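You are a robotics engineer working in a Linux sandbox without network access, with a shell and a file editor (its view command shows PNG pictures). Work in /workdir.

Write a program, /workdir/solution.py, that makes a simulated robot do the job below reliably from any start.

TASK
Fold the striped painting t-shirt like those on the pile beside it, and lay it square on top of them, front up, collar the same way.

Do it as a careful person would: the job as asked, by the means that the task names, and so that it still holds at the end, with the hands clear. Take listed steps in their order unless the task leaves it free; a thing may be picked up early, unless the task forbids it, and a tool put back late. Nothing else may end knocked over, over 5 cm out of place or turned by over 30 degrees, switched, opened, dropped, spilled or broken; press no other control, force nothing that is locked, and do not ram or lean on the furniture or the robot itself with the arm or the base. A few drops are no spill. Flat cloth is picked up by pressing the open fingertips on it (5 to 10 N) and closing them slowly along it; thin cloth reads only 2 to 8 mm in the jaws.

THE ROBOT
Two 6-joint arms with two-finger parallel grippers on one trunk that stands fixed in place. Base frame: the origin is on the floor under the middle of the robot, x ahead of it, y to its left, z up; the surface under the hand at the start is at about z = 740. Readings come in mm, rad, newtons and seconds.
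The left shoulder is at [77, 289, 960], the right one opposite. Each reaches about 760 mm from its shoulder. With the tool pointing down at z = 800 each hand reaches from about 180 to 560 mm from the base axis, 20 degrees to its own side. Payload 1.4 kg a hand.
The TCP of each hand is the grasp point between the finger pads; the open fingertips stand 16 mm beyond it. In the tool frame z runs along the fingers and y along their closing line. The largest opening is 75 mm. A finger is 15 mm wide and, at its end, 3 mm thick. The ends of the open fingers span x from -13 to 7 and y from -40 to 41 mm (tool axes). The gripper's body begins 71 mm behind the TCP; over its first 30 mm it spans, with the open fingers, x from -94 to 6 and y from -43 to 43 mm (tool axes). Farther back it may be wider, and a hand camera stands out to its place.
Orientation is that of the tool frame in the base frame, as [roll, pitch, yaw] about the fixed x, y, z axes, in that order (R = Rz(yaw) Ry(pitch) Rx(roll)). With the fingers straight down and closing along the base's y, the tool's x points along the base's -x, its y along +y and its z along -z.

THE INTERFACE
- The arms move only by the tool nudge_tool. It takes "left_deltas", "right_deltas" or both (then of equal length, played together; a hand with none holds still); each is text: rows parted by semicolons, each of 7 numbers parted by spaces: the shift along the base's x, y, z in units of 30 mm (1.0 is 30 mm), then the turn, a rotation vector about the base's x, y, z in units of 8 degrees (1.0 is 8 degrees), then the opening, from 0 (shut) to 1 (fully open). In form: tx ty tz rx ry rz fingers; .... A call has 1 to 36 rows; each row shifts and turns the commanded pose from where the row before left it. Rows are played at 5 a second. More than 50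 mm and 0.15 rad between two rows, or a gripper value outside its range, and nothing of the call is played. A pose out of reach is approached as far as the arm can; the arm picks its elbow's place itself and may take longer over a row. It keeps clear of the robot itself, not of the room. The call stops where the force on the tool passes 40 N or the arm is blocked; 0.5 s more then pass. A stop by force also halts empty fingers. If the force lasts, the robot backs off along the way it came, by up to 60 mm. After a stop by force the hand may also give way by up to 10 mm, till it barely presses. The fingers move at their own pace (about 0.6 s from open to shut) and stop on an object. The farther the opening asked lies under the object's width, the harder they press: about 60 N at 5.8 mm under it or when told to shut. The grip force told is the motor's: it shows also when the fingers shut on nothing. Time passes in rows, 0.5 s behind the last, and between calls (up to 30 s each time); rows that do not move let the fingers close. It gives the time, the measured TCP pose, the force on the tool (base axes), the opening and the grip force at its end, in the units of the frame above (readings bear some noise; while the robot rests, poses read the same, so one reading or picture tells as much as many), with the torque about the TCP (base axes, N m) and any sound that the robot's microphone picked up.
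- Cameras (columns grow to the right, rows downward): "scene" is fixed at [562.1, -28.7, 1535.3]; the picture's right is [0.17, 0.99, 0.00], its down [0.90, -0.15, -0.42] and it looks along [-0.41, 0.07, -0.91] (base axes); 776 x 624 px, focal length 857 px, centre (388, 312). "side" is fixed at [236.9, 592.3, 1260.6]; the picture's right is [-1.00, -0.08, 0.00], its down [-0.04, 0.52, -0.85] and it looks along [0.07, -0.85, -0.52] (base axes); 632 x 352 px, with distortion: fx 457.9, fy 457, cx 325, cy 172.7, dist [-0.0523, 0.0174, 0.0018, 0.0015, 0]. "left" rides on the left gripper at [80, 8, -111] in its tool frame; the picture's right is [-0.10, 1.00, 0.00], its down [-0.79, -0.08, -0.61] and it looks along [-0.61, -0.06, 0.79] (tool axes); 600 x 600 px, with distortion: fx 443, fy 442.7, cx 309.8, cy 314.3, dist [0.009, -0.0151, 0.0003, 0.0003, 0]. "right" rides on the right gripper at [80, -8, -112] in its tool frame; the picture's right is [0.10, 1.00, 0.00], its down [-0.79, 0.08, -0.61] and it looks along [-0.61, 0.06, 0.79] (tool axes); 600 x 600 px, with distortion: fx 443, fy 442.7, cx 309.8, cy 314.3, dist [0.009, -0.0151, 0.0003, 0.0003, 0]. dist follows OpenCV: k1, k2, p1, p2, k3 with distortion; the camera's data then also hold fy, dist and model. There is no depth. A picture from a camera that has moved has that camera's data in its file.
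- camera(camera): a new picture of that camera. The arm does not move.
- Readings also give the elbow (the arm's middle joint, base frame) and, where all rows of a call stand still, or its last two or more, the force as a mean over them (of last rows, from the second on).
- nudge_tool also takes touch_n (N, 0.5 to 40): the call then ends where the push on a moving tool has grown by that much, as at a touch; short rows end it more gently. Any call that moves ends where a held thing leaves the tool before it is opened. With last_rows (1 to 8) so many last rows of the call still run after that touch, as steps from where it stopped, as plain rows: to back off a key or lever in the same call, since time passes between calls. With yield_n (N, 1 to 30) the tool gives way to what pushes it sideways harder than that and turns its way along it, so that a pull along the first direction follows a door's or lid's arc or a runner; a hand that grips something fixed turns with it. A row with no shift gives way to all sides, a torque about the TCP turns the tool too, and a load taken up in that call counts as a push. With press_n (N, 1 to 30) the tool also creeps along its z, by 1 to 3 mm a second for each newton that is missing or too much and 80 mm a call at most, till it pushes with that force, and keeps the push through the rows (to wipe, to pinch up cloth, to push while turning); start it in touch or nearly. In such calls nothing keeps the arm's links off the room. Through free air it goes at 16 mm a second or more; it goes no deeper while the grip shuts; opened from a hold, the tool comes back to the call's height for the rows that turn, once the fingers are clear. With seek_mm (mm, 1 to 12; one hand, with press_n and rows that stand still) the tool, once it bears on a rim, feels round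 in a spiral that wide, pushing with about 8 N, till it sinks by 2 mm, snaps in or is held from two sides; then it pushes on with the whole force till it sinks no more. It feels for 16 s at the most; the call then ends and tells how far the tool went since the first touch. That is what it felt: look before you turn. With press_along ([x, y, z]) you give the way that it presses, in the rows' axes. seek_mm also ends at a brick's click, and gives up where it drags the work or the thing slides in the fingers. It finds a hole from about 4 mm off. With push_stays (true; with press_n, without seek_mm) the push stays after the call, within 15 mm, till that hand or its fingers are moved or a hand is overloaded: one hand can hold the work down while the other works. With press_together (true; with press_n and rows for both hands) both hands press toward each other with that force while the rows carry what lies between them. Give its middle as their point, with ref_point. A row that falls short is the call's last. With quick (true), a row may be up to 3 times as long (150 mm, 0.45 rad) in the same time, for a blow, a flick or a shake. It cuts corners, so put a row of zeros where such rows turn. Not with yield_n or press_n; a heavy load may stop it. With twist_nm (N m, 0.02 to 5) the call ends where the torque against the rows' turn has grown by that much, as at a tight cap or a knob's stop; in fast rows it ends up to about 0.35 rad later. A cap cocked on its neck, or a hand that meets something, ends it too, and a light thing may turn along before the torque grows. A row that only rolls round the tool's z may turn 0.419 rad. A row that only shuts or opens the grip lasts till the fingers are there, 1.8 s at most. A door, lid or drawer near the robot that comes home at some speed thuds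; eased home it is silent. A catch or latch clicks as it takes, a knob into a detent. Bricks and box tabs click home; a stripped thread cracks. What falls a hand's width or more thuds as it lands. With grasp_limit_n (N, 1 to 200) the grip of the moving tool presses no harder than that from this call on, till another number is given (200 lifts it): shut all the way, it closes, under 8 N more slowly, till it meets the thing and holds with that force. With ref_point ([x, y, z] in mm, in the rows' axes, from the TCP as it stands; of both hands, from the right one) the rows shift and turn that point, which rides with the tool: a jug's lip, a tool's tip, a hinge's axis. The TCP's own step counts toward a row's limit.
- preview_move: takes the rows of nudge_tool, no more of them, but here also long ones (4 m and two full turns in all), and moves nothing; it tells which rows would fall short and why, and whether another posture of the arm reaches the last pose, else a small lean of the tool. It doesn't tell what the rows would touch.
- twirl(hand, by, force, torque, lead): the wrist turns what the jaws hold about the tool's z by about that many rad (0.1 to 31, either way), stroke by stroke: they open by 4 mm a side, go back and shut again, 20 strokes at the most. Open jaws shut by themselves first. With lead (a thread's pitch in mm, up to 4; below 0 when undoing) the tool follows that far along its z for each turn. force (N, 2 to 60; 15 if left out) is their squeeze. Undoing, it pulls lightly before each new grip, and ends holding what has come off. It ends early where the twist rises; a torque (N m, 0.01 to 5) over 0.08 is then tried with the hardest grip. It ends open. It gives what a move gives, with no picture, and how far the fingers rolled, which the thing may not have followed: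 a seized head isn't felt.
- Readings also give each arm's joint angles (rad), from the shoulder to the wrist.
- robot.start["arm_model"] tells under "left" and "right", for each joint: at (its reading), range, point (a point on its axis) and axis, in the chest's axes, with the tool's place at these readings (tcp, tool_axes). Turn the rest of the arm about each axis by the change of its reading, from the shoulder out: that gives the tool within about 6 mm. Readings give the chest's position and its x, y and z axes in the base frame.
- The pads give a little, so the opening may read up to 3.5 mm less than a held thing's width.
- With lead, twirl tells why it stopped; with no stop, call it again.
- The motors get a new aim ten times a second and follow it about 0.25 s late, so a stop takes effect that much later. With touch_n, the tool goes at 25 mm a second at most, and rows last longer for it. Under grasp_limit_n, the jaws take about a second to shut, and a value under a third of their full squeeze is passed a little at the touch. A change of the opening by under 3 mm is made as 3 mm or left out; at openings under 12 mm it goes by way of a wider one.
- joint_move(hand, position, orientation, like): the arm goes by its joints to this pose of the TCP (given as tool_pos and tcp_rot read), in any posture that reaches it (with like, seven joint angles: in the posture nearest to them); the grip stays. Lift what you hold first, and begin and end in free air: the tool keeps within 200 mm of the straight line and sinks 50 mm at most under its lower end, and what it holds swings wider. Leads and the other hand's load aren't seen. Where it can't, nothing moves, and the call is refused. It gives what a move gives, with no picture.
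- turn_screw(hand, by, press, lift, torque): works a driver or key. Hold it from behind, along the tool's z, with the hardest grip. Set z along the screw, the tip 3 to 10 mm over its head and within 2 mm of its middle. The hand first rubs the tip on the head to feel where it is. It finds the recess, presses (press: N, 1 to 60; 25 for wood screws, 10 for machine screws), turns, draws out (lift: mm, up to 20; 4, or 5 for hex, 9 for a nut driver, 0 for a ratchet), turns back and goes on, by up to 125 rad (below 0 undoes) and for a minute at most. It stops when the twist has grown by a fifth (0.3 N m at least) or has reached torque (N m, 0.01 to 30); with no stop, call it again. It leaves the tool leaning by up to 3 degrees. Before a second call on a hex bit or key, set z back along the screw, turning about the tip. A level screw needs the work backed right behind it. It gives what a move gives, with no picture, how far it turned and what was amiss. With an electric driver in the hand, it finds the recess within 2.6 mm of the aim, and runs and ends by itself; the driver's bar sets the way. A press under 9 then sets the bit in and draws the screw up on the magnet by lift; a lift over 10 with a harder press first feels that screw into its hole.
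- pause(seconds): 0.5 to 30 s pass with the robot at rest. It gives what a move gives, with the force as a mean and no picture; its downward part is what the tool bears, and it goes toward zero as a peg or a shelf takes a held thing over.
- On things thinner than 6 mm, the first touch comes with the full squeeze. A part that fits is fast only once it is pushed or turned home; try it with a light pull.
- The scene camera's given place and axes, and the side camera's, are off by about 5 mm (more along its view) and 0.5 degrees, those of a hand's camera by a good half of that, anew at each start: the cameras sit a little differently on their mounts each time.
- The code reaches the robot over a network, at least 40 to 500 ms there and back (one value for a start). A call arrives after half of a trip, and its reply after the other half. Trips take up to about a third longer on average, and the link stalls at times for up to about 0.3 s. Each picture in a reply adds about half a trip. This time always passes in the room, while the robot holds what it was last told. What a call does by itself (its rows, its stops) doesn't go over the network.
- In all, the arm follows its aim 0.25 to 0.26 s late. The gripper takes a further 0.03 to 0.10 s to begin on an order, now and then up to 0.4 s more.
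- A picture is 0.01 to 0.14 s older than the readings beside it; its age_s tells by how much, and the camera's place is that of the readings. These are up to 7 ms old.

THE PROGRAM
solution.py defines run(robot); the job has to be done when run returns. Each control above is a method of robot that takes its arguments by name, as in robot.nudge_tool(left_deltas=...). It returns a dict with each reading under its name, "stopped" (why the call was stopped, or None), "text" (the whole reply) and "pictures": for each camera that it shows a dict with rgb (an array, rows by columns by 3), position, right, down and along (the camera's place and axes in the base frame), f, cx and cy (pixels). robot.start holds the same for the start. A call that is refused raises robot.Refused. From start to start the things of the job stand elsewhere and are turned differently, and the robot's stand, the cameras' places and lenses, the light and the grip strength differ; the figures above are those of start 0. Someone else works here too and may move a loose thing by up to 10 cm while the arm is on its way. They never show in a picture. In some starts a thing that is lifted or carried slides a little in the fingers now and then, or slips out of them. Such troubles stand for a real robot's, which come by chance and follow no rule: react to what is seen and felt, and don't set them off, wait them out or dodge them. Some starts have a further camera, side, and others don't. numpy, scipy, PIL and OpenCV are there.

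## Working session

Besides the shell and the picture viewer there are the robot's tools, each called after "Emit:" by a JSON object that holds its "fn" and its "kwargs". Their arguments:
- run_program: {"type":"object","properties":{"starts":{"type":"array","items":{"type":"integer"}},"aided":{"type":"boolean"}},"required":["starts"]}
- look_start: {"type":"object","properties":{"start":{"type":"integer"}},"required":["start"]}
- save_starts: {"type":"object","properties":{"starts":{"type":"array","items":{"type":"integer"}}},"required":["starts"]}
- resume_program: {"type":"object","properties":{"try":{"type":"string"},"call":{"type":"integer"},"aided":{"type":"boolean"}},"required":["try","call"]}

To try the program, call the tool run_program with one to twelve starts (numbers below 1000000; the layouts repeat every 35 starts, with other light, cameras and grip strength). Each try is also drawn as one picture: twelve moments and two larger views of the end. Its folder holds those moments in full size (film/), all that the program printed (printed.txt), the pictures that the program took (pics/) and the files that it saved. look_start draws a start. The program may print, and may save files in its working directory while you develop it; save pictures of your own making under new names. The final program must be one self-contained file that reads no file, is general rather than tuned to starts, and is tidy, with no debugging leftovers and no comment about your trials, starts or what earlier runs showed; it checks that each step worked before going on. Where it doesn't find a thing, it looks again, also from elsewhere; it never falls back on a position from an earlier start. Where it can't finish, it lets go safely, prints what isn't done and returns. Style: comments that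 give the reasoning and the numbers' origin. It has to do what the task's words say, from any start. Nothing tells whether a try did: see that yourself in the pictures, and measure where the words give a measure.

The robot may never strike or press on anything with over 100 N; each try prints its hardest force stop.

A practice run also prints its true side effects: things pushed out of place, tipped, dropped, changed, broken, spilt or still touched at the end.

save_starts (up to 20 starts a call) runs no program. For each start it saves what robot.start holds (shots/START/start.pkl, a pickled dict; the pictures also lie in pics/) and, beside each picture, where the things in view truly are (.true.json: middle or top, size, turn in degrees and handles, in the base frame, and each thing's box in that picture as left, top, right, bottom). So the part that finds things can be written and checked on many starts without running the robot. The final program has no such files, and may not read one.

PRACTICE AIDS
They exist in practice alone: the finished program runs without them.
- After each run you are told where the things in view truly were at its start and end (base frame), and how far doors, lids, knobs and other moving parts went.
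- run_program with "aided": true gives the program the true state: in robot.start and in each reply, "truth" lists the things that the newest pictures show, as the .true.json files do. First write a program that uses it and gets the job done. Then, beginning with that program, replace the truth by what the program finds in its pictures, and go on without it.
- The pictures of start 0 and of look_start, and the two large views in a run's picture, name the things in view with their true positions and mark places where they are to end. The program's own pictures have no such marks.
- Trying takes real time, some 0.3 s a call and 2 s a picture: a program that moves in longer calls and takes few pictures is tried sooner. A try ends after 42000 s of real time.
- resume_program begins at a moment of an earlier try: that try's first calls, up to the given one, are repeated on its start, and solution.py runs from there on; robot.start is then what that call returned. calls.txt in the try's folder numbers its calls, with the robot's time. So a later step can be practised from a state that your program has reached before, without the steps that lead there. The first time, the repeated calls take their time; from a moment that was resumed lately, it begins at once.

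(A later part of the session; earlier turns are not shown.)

View /tmp/b.png

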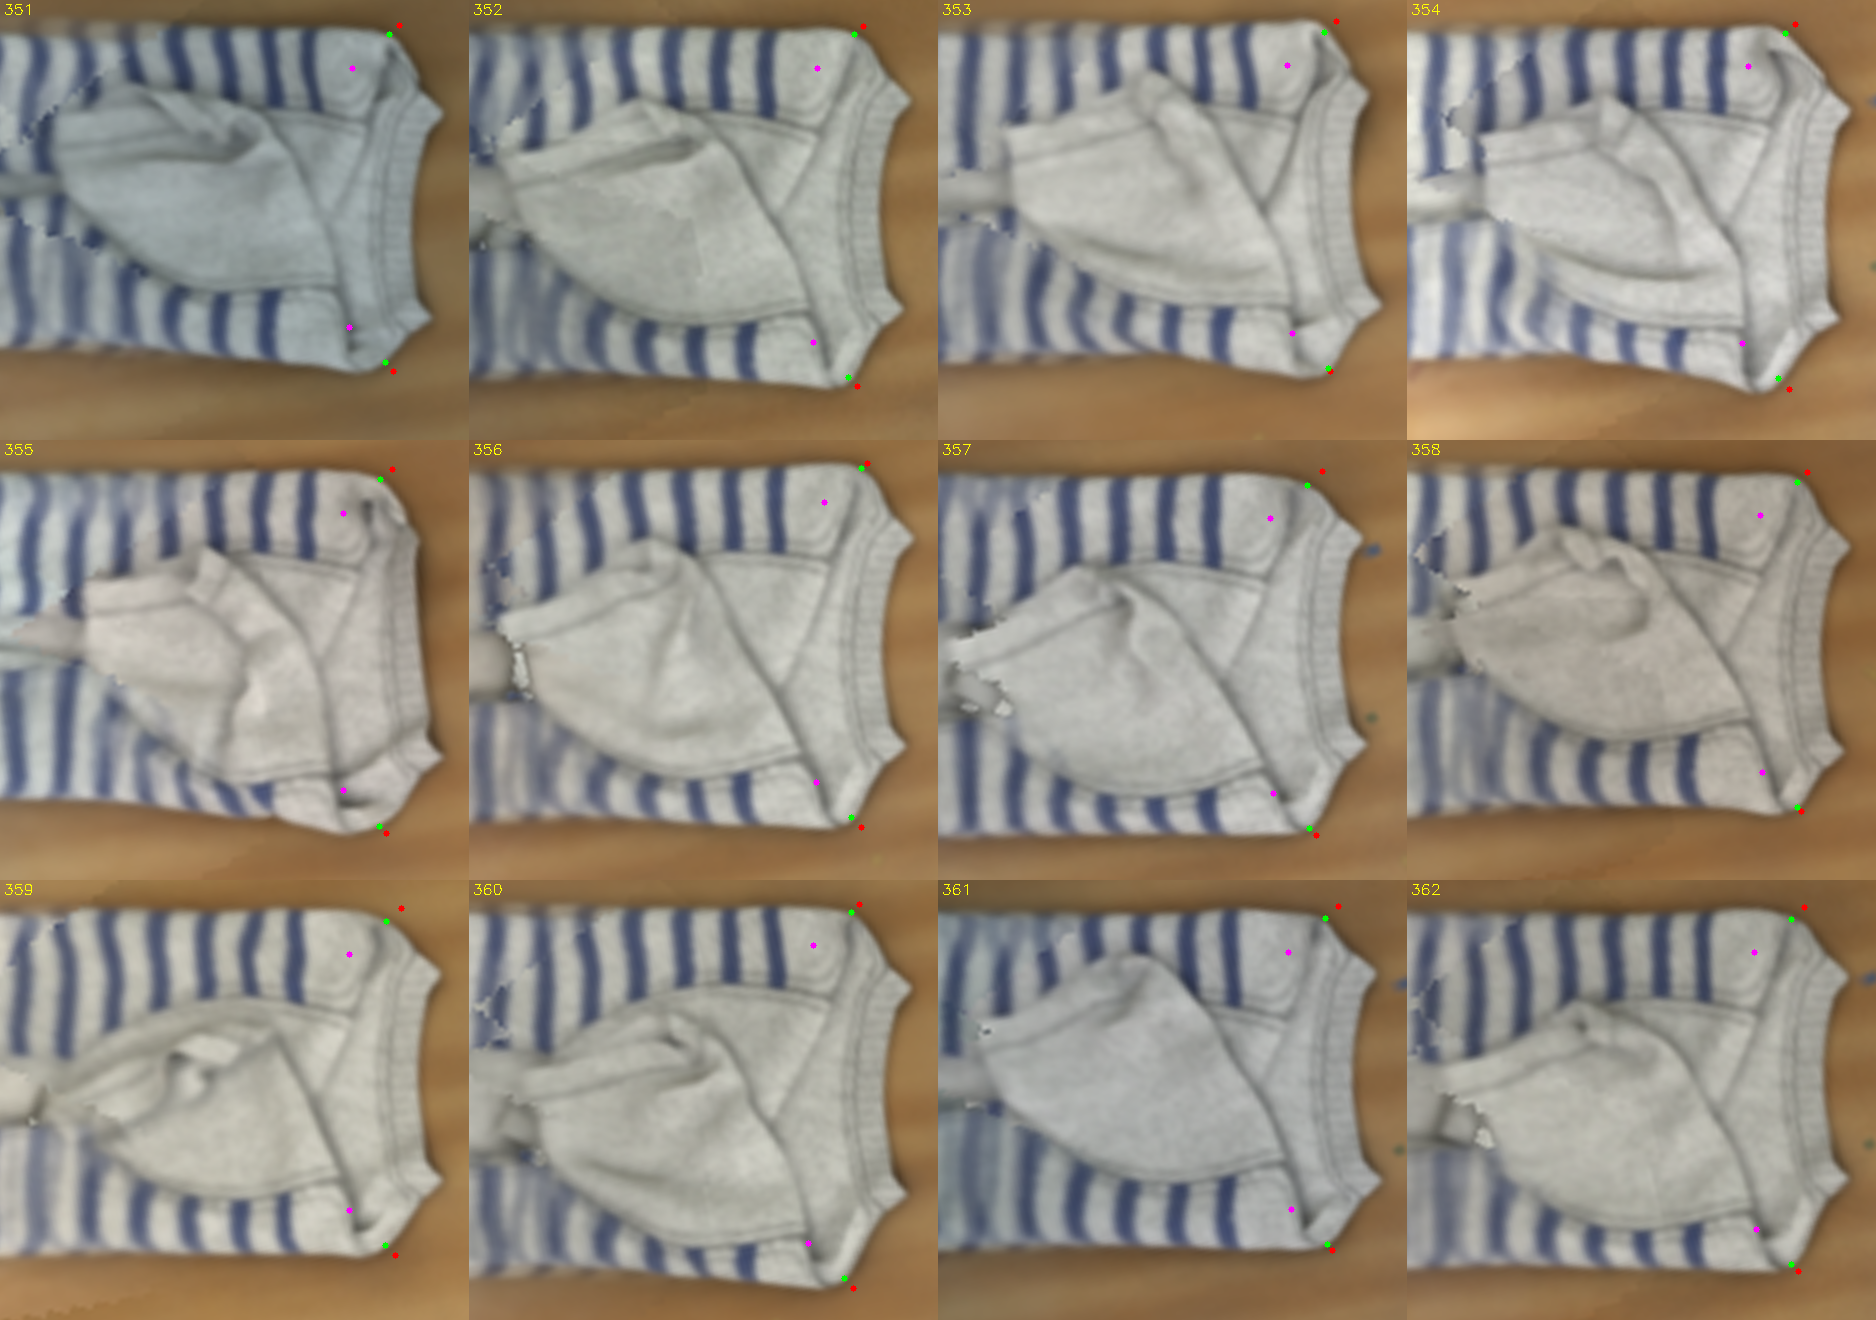

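```bash
cd /workdir && ls dev | head -100 && wc -l dev/f20.py dev/a4.py dev/s4.py solution.py && cat dev/f20.py
```

```text
a3.py
a3_012.py
a3_013.py
a3_014.py
a3_015.py
a3_016.py
a4.py
a4_023.py
a4_024.py
an2.py
an3.py
an4.py
an5.py
an6.py
an7.py
an8.py
an9.py
b2.py
base.py
blank.png
build.sh
build3.sh
build4.sh
crop.py
dry.py
dry3.py
e1.py
e2.py
e3.py
e4.py
e5.py
e6.py
e7.py
e8.py
e9.py
endpic.py
endpic2.py
endside.py
f1.py
f10.py
f11.py
f12.py
f13.py
f14.py
f15.py
f16.py
f17.py
f18.py
f19.py
f2.py
f20.py
f3.py
f4.py
f5.py
f6.py
f7.py
f8.py
f9.py
feat.py
feata.pkl
featb.pkl
final_v1.py
final_v2.py
final_v3.py
final_v4.py
fitcol.py
fitcol2.py
fitk.py
g1.py
g2.py
g3.py
h10.py
h11.py
h12.py
h13.py
h14.py
h15.py
h16.py
h17.py
h18.py
h19.py
h2.py
h20.py
h21.py
h22.py
h23.py
h24.py
h25.py
h26.py
h27.py
h3.py
h30.py
h31.py
h4.py
h5.py
h6.py
h7.py
h8.py
h9.py
handerr.py
   673 dev/f20.py
   364 dev/a4.py
   276 dev/s4.py
  1231 solution.py
  2544 total
DRY = globals().get('DRY', False); LIGHT = True                                         #DEV
NTOP, TRUTH = [0], {}                                                                   #DEV
def note(reply):                                                                        #DEV
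    ts = [t for t in reply.get('truth') or [] if isinstance(t, dict)]; zs = [t['centre'][2] for t in ts if 'corners' not in t]   #DEV
    for t in ts: TRUTH[t['name'] + ('' if 'corners' in t else ' up' if (t['centre'][2] > np.mean(zs) if len(zs) > 1 else t['centre'][2] > 760) else ' low')] = t   #DEV
    return reply                                                                        #DEV
def truth(tag):                                                                         #DEV
    for n, t in sorted(TRUTH.items()):                                                  #DEV
        if 'shirt' in n: log('    TRUTH', tag, n[-4:], *[np.array(t[k]).ravel().round() for k in ('centre', 'yaw', 'tilt', 'own_corners', 'neck', 'top_z') if k in t])   #DEV
    TRUTH.clear()                                                                       #DEV
def pics(arms, *cs):                                                                    #DEV
    if LIGHT: return                                                                    #DEV
    for c in cs:                                                                        #DEV
        try: note(arms.robot.camera(camera=c))                                          #DEV
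        except arms.robot.Refused: pass                                                 #DEV
def savetop(arms, views, z, name, region=None):                                         #DEV
    W = np.array([v.from_above(cv2.erode(np.float32(v.marks != 0), disc(3)) + .002, arms.errors, z) for v in views])   #DEV
    W = W / np.array([1 + (np.linalg.norm(GRID - v.camera(arms.errors)[0][:2], axis=2) / 200) ** 6 for v in views])   #DEV
    im = (np.array([v.from_above(v.rgb, arms.errors, z) for v in views]) * W[..., None]).sum(0) / (W.sum(0)[..., None] + 1e-12)   #DEV
    im = cv2.resize(np.uint8(np.clip(im, 0, 255)), None, fx=2, fy=2, interpolation=cv2.INTER_CUBIC)   #DEV
    if region is not None: cv2.drawContours(im, [2 * c for c in cv2.findContours(region, 0, 1)[0]], -1, (0, 255, 0), 1)   #DEV
    NTOP[0] += 1; cv2.imwrite('top%02d_%s.png' % (NTOP[0], name), im[::-1, ::-1, ::-1])   #DEV
    pickle.dump((arms.errors, [(v.hand, v.tcp, v.axes) for v in views]), open('top%02d.pkl' % NTOP[0], 'wb'))   #DEV
FAKE = {}                                                                               #DEV
# --------------------------------------------------------------------------------------
# Looking
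# --------------------------------------------------------------------------------------

def pair(middle, z, angle, span):
    """Places for both hands, the left one on the side that the angle points to."""
    return at(middle + np.outer([0.5, -0.5], span * heading(angle)), z)


def snap(arms, hands=(LEFT, RIGHT)):
    """A new view from each of these hands."""
    pictures = [arms.robot.camera(camera=HANDS[k])["pictures"][HANDS[k]] for k in hands]
    return [View(k, picture, *arms.measured(), arms.widths()[k])
            for k, picture in zip(hands, pictures)]


def look(arms, middle, angle, span, gaps):
    """Views from both sides of a place, from 260 mm up, where the two cameras together
    cover a whole shirt. The fingers hide a part of each, and another part with another gap."""
    tips, views = pair(middle, TABLE + 260, angle + 90, span), []
    for gap in gaps:
        arms.move(aim(tips, np.add([-90, 90], angle), 0, 0, gap, 0), tag='look')
        views += snap(arms)
    return views


def look_down(arms, places):
    """Views from the right hand alone, the only one that reaches over the pile. At this
    height it does not reach beyond x = 400."""
    arms.move(aim([360, 240, 1000], -45, 0, 0, hand=LEFT), tag='aside')
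    views = []
    for x, y in places:
        arms.move(aim([min(x, 400), y, 1045], 90, -20, 0, OPEN, hand=RIGHT), tag='see pile')
        views += snap(arms, [RIGHT])
    return views


def find_shirt(arms):
    """The flat shirt's pose, and the views that show it. Its outline also calibrates the
    hands, so it is seen in postures like those of the work: each hand once far out."""
    for middle in ([410, 30], [410, 130], [380, -80]):
        views = look(arms, middle, 0, 410, [OPEN])
        pose = search(table_map(views, arms.errors, TABLE + 2), SHIRT, range(-180, 180, 6))
        arms.move(aim([[540, 210, 880], [350, 60, 900]], [-45, 30], [15, 20], 0), tag='cal')
        views += snap(arms)
        arms.move(aim([[400, 190, 950], [400, -130, 950]], [-20, 20], 0, 0),
                  aim([[390, 10, 900], [520, -130, 880]], [-45, 45], [25, 15], 0), tag='cal')
        views += snap(arms)
        if DRY: return TRUE.copy(), views                                               #DEV
        # The second fit starts near the answer, and so is not led off by other edges.
        pose, errors = fit_shirt(views, *fit_shirt(views, pose, arms.errors))
        seen, alike = agreement(table_map(views, errors, TABLE + 2), filled(placed(SHIRT, pose)))
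        log('    SHIRT', pose, 'agree %.2f %.2f' % (seen, alike), np.degrees(errors[:, :6]).ravel()); truth('shirt')   #DEV
        if seen > 0.5 and alike > 0.88:
            arms.errors = errors
            savetop(arms, views, TABLE + 2, 'cal', filled(placed(SHIRT, pose)))          #DEV
            return pose, views
    raise Trouble("no shirt lies flat on the table")


def find_pile(arms, shirt, expected=None):
    """The pile as (x, y, angle of its collar, length, width). Shirt is the region of the map
    to leave out, or None once it lies on the pile. The pile is looked for where it is
    expected, then ever farther round."""
    tours = [[(370, -300), (370, -470)], [(300, -570), (400, -390), (400, -180)]]
    z, size = PILE_RIM, np.array([228.0, 188.0])      # half the shirt's length, by 188
    if expected is not None:
        tours.insert(0, expected[:2] + [(20, 0), (20, -70)])
        size = expected[3:]
    if shirt is None:
        # With the new shirt on top the outline is widest higher up, and looks a little larger.
        z, size, shirt = PILE_TOP, size + [8, 20], np.zeros(GRID.shape[:2], np.uint8)
    views = []
    for tour in tours:
        views += look_down(arms, tour)
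        if DRY: return FAKE['pile'].copy()                                              #DEV
        marks = table_map(views, arms.errors, z) * (1 - cv2.dilate(shirt, disc(9)))
        pose = search(marks, FOLDED * size, range(0, 180, 6))
        # The outline is nearly the same all four ways round, but the collar's end is plain.
        ways = pose[2] + np.arange(4) * 90
        end = [(68, -55), (90, -55), (90, 55), (68, 55)]
        blue = np.array([striped(views, arms.errors, z, placed(end, np.r_[pose[:2], way]))
                         for way in ways])
        way = (ways[(blue - np.roll(blue, 2)).argmin()] + 180) % 360 - 180
        pose = search(marks, FOLDED * size, way + np.arange(-12, 13, 4))
        pile = fit_pile(views, arms.errors, np.r_[pose, size], z)
        seen, alike = agreement(marks, filled(placed(FOLDED * pile[3:], pile)))
        log('    PILE', pile, 'meant', expected, 'agree %.2f %.2f stripes' % (seen, alike), (blue * 1000).round()); truth('pile'); savetop(arms, views, z + 10, 'pile', filled(placed(FOLDED * pile[3:], pile)))   #DEV
        if seen > 0.55 and alike > 0.75:
            return pile if expected is None else np.r_[pile[:3], expected[3:]]
    raise Trouble("the pile is not to be seen on the right")


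def survey(arms, frame, pile):
    """The shape of the partly folded shirt, which was laid down at the frame."""
    for shift in ([0, 0], [-30, -70], [-30, 70]):
        views = look(arms, placed((-135, 145), frame) + shift, frame[2], 470, [0, OPEN])
        marks = table_map(views, arms.errors, TABLE + 7)
        marks[filled(placed(FOLDED * (pile[3:] + 24), pile)) > 0] = -1
        region = cloth_region(marks, placed((-70, 170), frame))
        if DRY: region = filled(placed(np.array(FAKE['shape'], float), frame))           #DEV
        seen, _ = agreement(marks, region)
        pics(arms, 'scene', 'side'); savetop(arms, views, TABLE + 10, 'shape', region); log('    seen %.2f area %.0f' % (seen, region.sum() * CELL ** 2)); truth('shape')   #DEV
        if DRY: seen = 1                                                                 #DEV
        # Even as a strip it covers more than 400 by 150 mm, and it keeps its length of 445.
        if seen > 0.9 and region.sum() * CELL ** 2 > 400 * 150:
            shape = Shape(region, frame[2])
            s = shape; log('    SHAPE angle %.1f' % s.angle, 'ends', s.ends, 'corners', s.corners(0).ravel(), s.corners(1).ravel(), 'widths', s.widths())   #DEV
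            if abs(np.ptp(shape.ends) - 445) < 45:
                return shape
    raise Trouble("the shirt does not lie as it should")


def hem_swing(arms, pile, expected):
    """How much nearer the far corner of the dragged strip's hem lies than expected (in the
    pile's axes). Only the right hand sees it, past the cloth that it holds. Unless bare table
    shows beside the corner, the corner is hidden, and no swing is told."""
    views = snap(arms, [RIGHT])
    marks = table_map(views, arms.errors, TABLE + 7)
    region = cloth_region(marks, placed(expected + [-40, 45], pile))
    savetop(arms, views, TABLE + 7, 'hem', region); truth('hem')                         #DEV
    along, across = local(GRID[region > 0], pile).T
    end = along[abs(across + 45) < 30].max(initial=0)
    far = across[abs(along - end + 35) < 15].min(initial=0)
    beside = marks[filled(placed([(end - back, far - out) for back, out in
                                  ((20, 5), (50, 5), (50, 15), (20, 15))], pile)) > 0]
    log('    HEM end %.0f expected %.0f swing %.0f beside %.2f' % (end, expected[0], far - expected[1], beside.mean()))   #DEV
    seen = abs(end - expected[0]) < 50 and beside.sum() < -0.7 * beside.size
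    return far - expected[1] if seen else 0


def see_collar(arms, pile):
    """Views of the finished stack, and whether its collar lies flat. The first stripe runs
    55 mm ahead of the middle, and a collar that has curled back hides it."""
    views = look_down(arms, pile[:2] + [(0, 50), (10, -25), (20, -100)])
    bands = ([(a, -55), (b, -55), (b, 55), (a, 55)] for a, b in ((42, 85), (-30, 20)))
    yoke, chest = (striped(views, arms.errors, PILE_TOP + 20, placed(band, pile)) for band in bands)
    log('    YOKE %.3f %.3f ratio %.2f' % (yoke, chest, yoke / chest)); savetop(arms, views, PILE_TOP + 20, 'yoke', filled(placed(FOLDED * pile[3:], pile)))   #DEV
    return views, yoke > 0.1 * chest


# --------------------------------------------------------------------------------------
# Handling cloth
# --------------------------------------------------------------------------------------

def pinch(arms, spots, angles, gap, force, via, check, shift=0, least=1.5, creep=0):
    """Both hands press on the cloth at the spots and close, moving by the shift as they do.
    Check gets the views from just above and returns the spots, corrected; so does this. A
    grip thinner than least has too few layers. It is tried again, wider, harder, and farther
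    on by the creep."""
    shift, creep = shift + np.zeros((2, 2)), creep + np.zeros((2, 2))
    stages = ((spots, TABLE + 36, 0), (spots, TABLE, force), (spots + shift, TABLE, force))
    states = np.array([aim(at(xy, z), *angles, gap, -push * UP)[0] for xy, z, push in stages])
    angles = arms.ease(states, tied=False)[1, :, ANGLES]
    log('    pinch', spots.ravel(), angles.ravel())                                      #DEV
    # A pitched finger stands on an edge of its end, and a pressing arm draws in by 5 mm.
    lean = np.sin(np.radians(angles[:, 1]))
    z = TABLE + 1 + np.maximum(7 * lean, -16 * lean)
    lead = (5 - 14 * np.maximum(lean, 0))[:, None] * unit(spots - BASES[:, :2])
    arms.move(via, aim(at(spots + lead, z + 36), *angles.T, gap), tag='hover')
    spots = check(snap(arms))
    hands, travel = np.array([LEFT, RIGHT]), shift
    for more in (0, 2, 4):
        spots[hands] += creep[hands] if more else 0
        xy, low = (spots + lead)[hands], z[hands]
        again = [aim(at(xy, low + 2), push=0, hand=hands, rows=2),
                 aim(at(xy, low + 12), gap=gap + 3 * more, hand=hands, rows=3)] if more else []
        # The push is asked for only after a slow touch: a fast one peaks at over 40 N.
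        arms.move(*again, aim(at(xy, low + 12), *angles[hands].T, hand=hands),
                  aim(at(xy, low), push=-UP, hand=hands, rows=3),
                  aim(push=-(force + more) * UP, hand=hands, rows=4), aim(),
                  aim(at(xy + travel[hands], low), gap=0, hand=hands, rows=6), aim(), tag='pinch')
        pics(arms, 'left', 'right'); log('    GRIP', arms.widths(), 'lag', (spots + shift - arms.pose()[0][:, :2]).ravel())   #DEV
        # Friction may have held a hand back from where it was to close.
        travel = travel + 1.3 * np.clip(spots + shift - arms.pose()[0][:, :2], -15, 15)
        hands = np.flatnonzero(arms.widths() < least)
        if not len(hands):
            break
    if arms.widths().min() < 1:
        raise Trouble("the fingers got no hold of the shirt")
    arms.holding = True
    return spots


def pinch_edge(arms, shape, near, inward, angles, force, via, depth=12, extra=0, **retry):
    """A grip on the very edge, which leaves no curl: one finger stands on the table outside
    it and sweeps it against the other, which stays on the cloth. For that the hand goes
    inward by nearly half its gap, and by the extra that it lags. Returns the grips."""
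    gap, sweep = 44, 18
    inward = inward + np.zeros((2, 2))
    spots = np.array([shape.edge(*line) for line in zip(near, inward)]) + depth * inward
    log('    edge moved', ((spots - near) * inward).sum(1) - depth)                       #DEV

    def check(views):
        log('    HOVER agree %.2f %.2f' % agreement(table_map(views, arms.errors, TABLE + 5), shape.region))   #DEV
< truncated lines 326-536 >
...e the hands make up for by leaning
                return pose, views
            slide_shirt(self.arms, pose, shift, self.inner)
        raise Trouble("the shirt stays out of reach")

    def fold_first_side(self):
        """Lift the shirt by its right fold line, turn it a quarter, and lay it down away
        from the robot. It then lies face down, collar to the right, that side folded in."""
        arms = self.arms
        pose, views = self.place_shirt()

        def check(close_views):
            if DRY: return self.grips(pose)                                              #DEV
            found, errors = fit_shirt(views + close_views, pose, arms.errors)
            marks = table_map(close_views, errors, TABLE + 2)
            log('    HOVER', found, 'agree %.2f %.2f' % agreement(marks, filled(placed(SHIRT, found))))   #DEV
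            if agreement(marks, filled(placed(SHIRT, found)))[1] < 0.8:
                raise Trouble("the shirt has been moved")
            arms.errors = errors
            return self.grips(found)

        # Front and back together read 3 mm; with the front alone the shirt would shear.
        spots, yaw = self.grips(pose), pose[2] + np.array([-12, 10])
        via = aim(at(spots + [[30, 70], [0, -50]], 850), yaw, 0, 0, 46)
        middle = pinch(arms, spots, (yaw, 0, 0), 46, 9, via, check, least=2.4).mean(0)
        span, first_yaw = np.hypot(*(spots[0] - spots[1])) + 2, arms.state[:, 3]

        def hold(middle, z, turned=1, pitch=0, **more):
            """The fold held taut, turned by this part of the quarter. High up, the wrists
            follow the turn only partly, and lean."""
            angle = (pose[2] + 180) * (1 - turned) + (self.frame[2] + 90) * turned
            last_yaw = np.array([-100, -73] if turned == 1 and z < 900 else [-80, -45])
            return aim(pair(middle, z, angle, span), first_yaw * (1 - turned) + last_yaw * turned,
                       pitch, 16 * (z > 1000), push=0, step=38, **more)

        def short_of_fold(way):
            return placed((-way, span / 2), self.frame)

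        # The body hangs 240 mm from the grips, which take up 23 mm, and the sleeve 340 mm.
        # Lifted clear, the sleeve swings to the near side and touches down first.
        body = HALF_SHIRT[0][1] + self.pile[4] / 2 - 23
        laying = [hold(short_of_fold(290 - way), TABLE + z)
                  for way, z in lay_down(body, 285 - body)]
        arms.move(hold(middle, 785, 0, None, rows=2), hold(middle + [0, 50], 850, 0.2),
                  hold((middle + [380, 90]) / 2, 910, 0.42),
                  hold(short_of_fold(150) - [20, 90], 970, 0.68),
                  hold(short_of_fold(302), TABLE + 345), hold(short_of_fold(327), TABLE + 352),
                  aim(), hold(short_of_fold(290), TABLE + body + 12), *laying,
                  hold(short_of_fold(0), TABLE + 22), tag='R1')
        release(arms)
        FAKE['shape'] = [(23, 386), (23, -40), (-120, -62), (-315, 47), (-262, 140), (-229, 125), (-229, 386)]   #DEV

    def fold_second_side(self):
        """Fold the near side over by its hem corner and its cuff, to the pile's width."""
        arms = self.arms
        shape = survey(arms, self.frame, self.pile)
        # With one side in, the hem is about 250 mm wide instead of 332.
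        if shape.widths()[-1] > 295:
            raise Trouble("the first side does not stay folded")
        (near, end), (far, _) = shape.corners(1)
        outermost = shape.points @ [-1, -0.25]      # slanted, to pick the cuff's upper corner
        cuff = shape.points[outermost > outermost.max() - 3].mean(0)
        edges = np.array([(near, end - 13), cuff])
        # The strip is made 5 mm narrower than the pile: it spreads when it is folded in half.
        flaps = np.array([far, shape.sides(cuff[1])[1]]) - edges[:, 0] - self.pile[4] + [4, 6]
        edges, yaw = edges @ shape.axes, shape.angle + np.array([-90, 90])
        log('    edges', edges.ravel(), 'flaps', flaps)                                   #DEV
        via = aim(at(edges + 30 * shape.across, 860), yaw, 0, 0, 44)
        grips = pinch_edge(arms, shape, edges, shape.across, (yaw, 0, 0), 7, via)
        # An edge travels twice its flap; the grips are 34 mm in, before and after. The arch
        # is flatter than a half circle, so that it does not lift the rest.
        ways = np.maximum(2 * flaps - 68, 10)
        arch = ((0.03, 0.13), (0.25, 0.31), (0.5, 0.36), (0.78, 0.23), (1, 0))
        # A sleeve that lies turned toward the hem would pull a pleat into the shoulder. So
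        # the cuff is brought to 108 mm from the collar's tips, as it is on the flat shirt.
        # Turned so, the sleeve reaches farther across, by its slope of 0.55.
        turn = np.array([0, np.clip(cuff[1] - shape.ends[0] - 108, 0, 45)])
        travel = np.c_[ways + 0.55 * turn, -turn] @ shape.axes
        arms.move(*[aim(at(grips + part * travel, TABLE + np.array([14, 18]) + rise * ways),
                        push=0, step=25) for part, rise in arch], tag='S3')
        release(arms)
        FAKE['shape'] = [(23, 386), (23, -40), (-69, -64), (-161, -40), (-161, 386)]     #DEV
        self.strip = survey(arms, self.frame, self.pile)
        if self.strip.widths().max() > self.pile[4] + 40:
            raise Trouble("the second side does not stay folded")

    def carry(self, poses):
        """Slide the pile with both hands. Only the weight on it keeps the lower shirt from
        arching up between them, to a squeeze of about 2 N a shirt; they use two thirds of it."""
        self.pile, shirts = poses[-1], 3 if self.region is None else 2
        carry_pile(self.arms, poses, 1.35 * shirts)

    def push(self, y, angle):
        """Push the pile straight to this y."""
        pile, self.pile = self.pile, np.r_[self.pile[0], y, angle, self.pile[3:]]
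        push_pile(self.arms, pile, self.pile)

    def bring_pile(self, strip):
        """Set the pile in line with the strip, collar to collar, with 26 mm between them
        for the fingers."""
        arms, self.region = self.arms, strip.region
        middle = strip.sides(strip.ends.mean()).mean()
        goal = np.r_[[middle, strip.ends[0] - 26 - self.pile[3] / 2] @ strip.axes,
                     strip.angle + 90, self.pile[3:]]
        for left in range(6)[::-1]:
            pile = self.pile = find_pile(arms, self.region, self.pile)
            if self.home is None:
                self.home = pile
            # The fold goes by where the pile is seen, so it may be a little off the goal.
            off = abs(np.r_[strip.axes @ (pile - goal)[:2], pile[2] - goal[2]])
            log('    OFF', strip.axes @ (pile - goal)[:2], pile[2] - goal[2])             #DEV
            if (off < np.multiply([13, 14, 5], 1 if left > 1 else 1.6)).all():
                return
            if pile[1] < TURN_Y - 35:
                self.push(TURN_Y, pile[2])
            else:
                # It is turned with room for its corners to swing, and slips a little on the
                # last stretch.
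                clear, beyond = (goal + np.r_[way * strip.along, 0, 0, 0] for way in (-36, 6))
                self.carry([pile, clear, beyond] if off[2] > 15 else [pile, goal])
        raise Trouble("the pile could not be set in line with the shirt")

    def fold_onto_pile(self):
        """Drag the strip by its shoulders till the hem lies on the pile's collar end, then
        bring the shoulders back over it. That makes the last fold in place, front up."""
        arms = self.arms
        strip, self.strip = self.strip or survey(arms, self.frame, self.pile), None
        self.bring_pile(strip)
        pile = self.pile
        # Each corner is taken along its diagonal, and only just: a deep bite leaves a crease.
        # The right hand, stretched far out, lags more and must keep off the collar's tip.
        # The left one must take the upper flap too, which begins 40 to 55 mm from the collar's
        # tips, and then reads 3 mm. Loose, the flap would hang its sleeve down the pile.
        corners = strip.corners(0)
        corners[:, 1] = corners[:, 1].mean() + np.array([7, 4])
        corners, yaw = corners @ strip.axes, np.array([-45, 42])
        angles = (strip.angle + yaw, [20, 8], 7)
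        via = aim(at(corners + [[-30, 110], [0, 0]], 880), *angles, 44)
        grips = pinch_edge(arms, strip, corners, heading(strip.angle + yaw + 90).T, angles, 8, via,
                           depth=7, extra=[0, 6], least=[2.7, 1.75],
                           creep=np.outer([7, 0], strip.along))
        middle, span = grips.mean(0), np.hypot(*(grips[0] - grips[1])) + 10
        aside = middle @ strip.across - strip.sides(strip.ends.mean()).mean()           #DEV
        length = strip.ends[1] - middle @ strip.along
        skew = -np.diff(arms.pose()[0][:, :2] @ strip.along)[0]    # the left hand's, to the hem
        log('    S4 length %.0f span %.0f aside %.0f skew %.1f' % (length, span, aside, skew))   #DEV

        def hold(middle, z, slope, angle, yaw, pitch, roll=0, step=30, askew=0, **more):
            """The cloth leaves the hands at the slope: 0 is to the left, 90 is down."""
            run, drop = (skew + askew) * heading(slope)
            tips = pair(middle, z, angle + 180, span)
            tips += np.outer([0.5, -0.5], at(run * heading(angle + 90), -drop))
            return aim(tips, np.add(angle, yaw), pitch, roll, push=0, step=step, **more)

        def over(way, z, slope, *angles, out=0, **more):
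            """Over the pile, this far in from its collar end, and out from the robot. The
            upper half, 185 mm long, can go out only by turning about the fold."""
            return hold(placed((pile[3] / 2 - way, 2 - out), pile), PILE_TOP + z, slope,
                        pile[2] - 90, *angles, askew=-out * span / 185, **more)

        # Half way, the hem is still on the table, and shows how the strip is running. It is
        # aimed 7 mm to the near side, since it drifts outward in the rest of the drag.
        way, z = 105, 148
        arms.move(hold(middle, 785, 30, strip.angle, yaw, None, rows=2),
                  hold(middle - 12 * strip.along, 880, 50, strip.angle, yaw, [30, 12]),
                  over(0, z, 65, yaw, [45, 16]), over(way, z, 65, yaw, [55, 16], -5), tag='pull')
        expected = np.array([pile[3] / 2 - way + trail(length, PILE_TOP + z - TABLE),
                             7 - strip.widths()[-1] / 2])
        # The strip is stiff in its plane: one hand ahead by 1 mm swings the hem by 2 to 3 mm.
        skew += np.clip(0.5 * hem_swing(arms, pile, expected), -15, 15)
        # The hem is to end 21 mm inside the tips of the pile's collar. The right hand pitches
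        # forward, which draws its elbow back from where the left wrist comes.
        way, z = 21 + trail(length, 255), 255
        arms.move(over(135, 185, 65, yaw, [55, 22]), over(190, 240, 65, yaw, [58, 30], 0),
                  over(way, z, 65, [-52, 42], [60, 33], step=22), tag='drag')
        pics(arms, 'scene', 'side', 'right'); truth('drag')                              #DEV
        # An arc about the pile's other end keeps the upper half taut; slack, it would kink.
        # It bows outward, so that the loose sleeve falls inside. The grips lie 55 to 60 mm
        # below the collar's tips, and end just above the layers.
        arms.move(over(238, 205, 90, [-52, 42], [58, 32], out=8),
                  over(172, 182, 115, [-35, 42], [44, 22], -10, out=20),
                  over(127, 145, 135, [-20, 41], [30, 13], -22, out=22),
                  over(89, 100, 150, [-10, 40], [25, 12], -30, out=16),
                  over(59, 38, 170, [-10, 40], [20, 12], -30, out=3, step=22), tag='S4')
        self.region = None
        # Swept forward, the fingers lay the collar flat instead of leaving it standing.
        release(arms, 35 * heading(pile[2]))

    def check_stack(self):
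        """Lay a curled collar flat, and see that the shirt keeps within the 25 mm allowed of
        the pile's edges."""
        arms, pile = self.arms, self.pile
        views, flat = see_collar(arms, pile)
        if not flat:
            stroke_collar(arms, pile)
            views, flat = see_collar(arms, pile)
        if not flat:
            print("In doubt: the collar is curled, or it lies a little far back.")
        if DRY: return                                                                   #DEV
        region = cloth_region(table_map(views, arms.errors, PILE_TOP + 18), pile[:2])
        points = local(GRID[region > 0], pile)
        pics(arms, 'scene', 'side'); truth('done')                                       #DEV
        log('    RESULT', points.min(0) + pile[3:] / 2, points.max(0) - pile[3:] / 2); savetop(arms, views, PILE_TOP + 20, 'done', filled(placed(FOLDED * pile[3:], pile)))   #DEV
        overhang = (abs(points) - pile[3:] / 2).max()
        if overhang > 25:
            raise Trouble("it stands out over the pile's edge by %.0f mm" % overhang)

    def return_pile(self):
        """Turn the pile back and push it to where it stood: if it can be, to within about
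        half of the 50 mm and 30 degrees that are allowed."""
        arms, home = self.arms, self.home
        for left in range(6)[::-1]:
            pile = self.pile = find_pile(arms, self.region, self.pile)
            off, within_reach = abs(pile - home), pile[1] > TURN_Y - 35
            # A push squares the pile by itself, but does not mend its x.
            astray = (off[[0, 2]] > ([28, 16] if within_reach and left > 3 else [38, 22])).any()
            if not astray and off[1] < 20:
                return
            if left and astray and within_reach:
                # Both ways of moving it drift outward, together by about a centimetre.
                self.carry([pile, np.r_[home[0] - 10, TURN_Y, home[2:]]])
            elif left:
                self.push(TURN_Y if astray else home[1], home[2])
        raise Trouble("it stays out of place")


def run(robot):
    if DRY: FAKE['pile'] = np.array([*PILE0[:2], 1, 227, 187.])                          #DEV
    log('VARIANT', {}); camera = robot.camera; robot.camera = lambda **k: note(camera(**k))   #DEV
    job = Job(robot)
    try:
        job.attempt(job.fold_first_side)
        job.attempt(job.fold_second_side)
        job.attempt(job.fold_onto_pile)
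        job.attempt(job.check_stack, tries=1)
    except Trouble as trouble:
        log('FAILED', trouble)                                                           #DEV
        print("Not done: the shirt is not folded square on the pile (%s)." % trouble)
    if job.home is not None:
        try:
            job.attempt(job.return_pile, tries=2)
        except Trouble as trouble:
            log('FAILED', trouble)                                                       #DEV
            print("Not done: the pile is not put back (%s)." % trouble)
```

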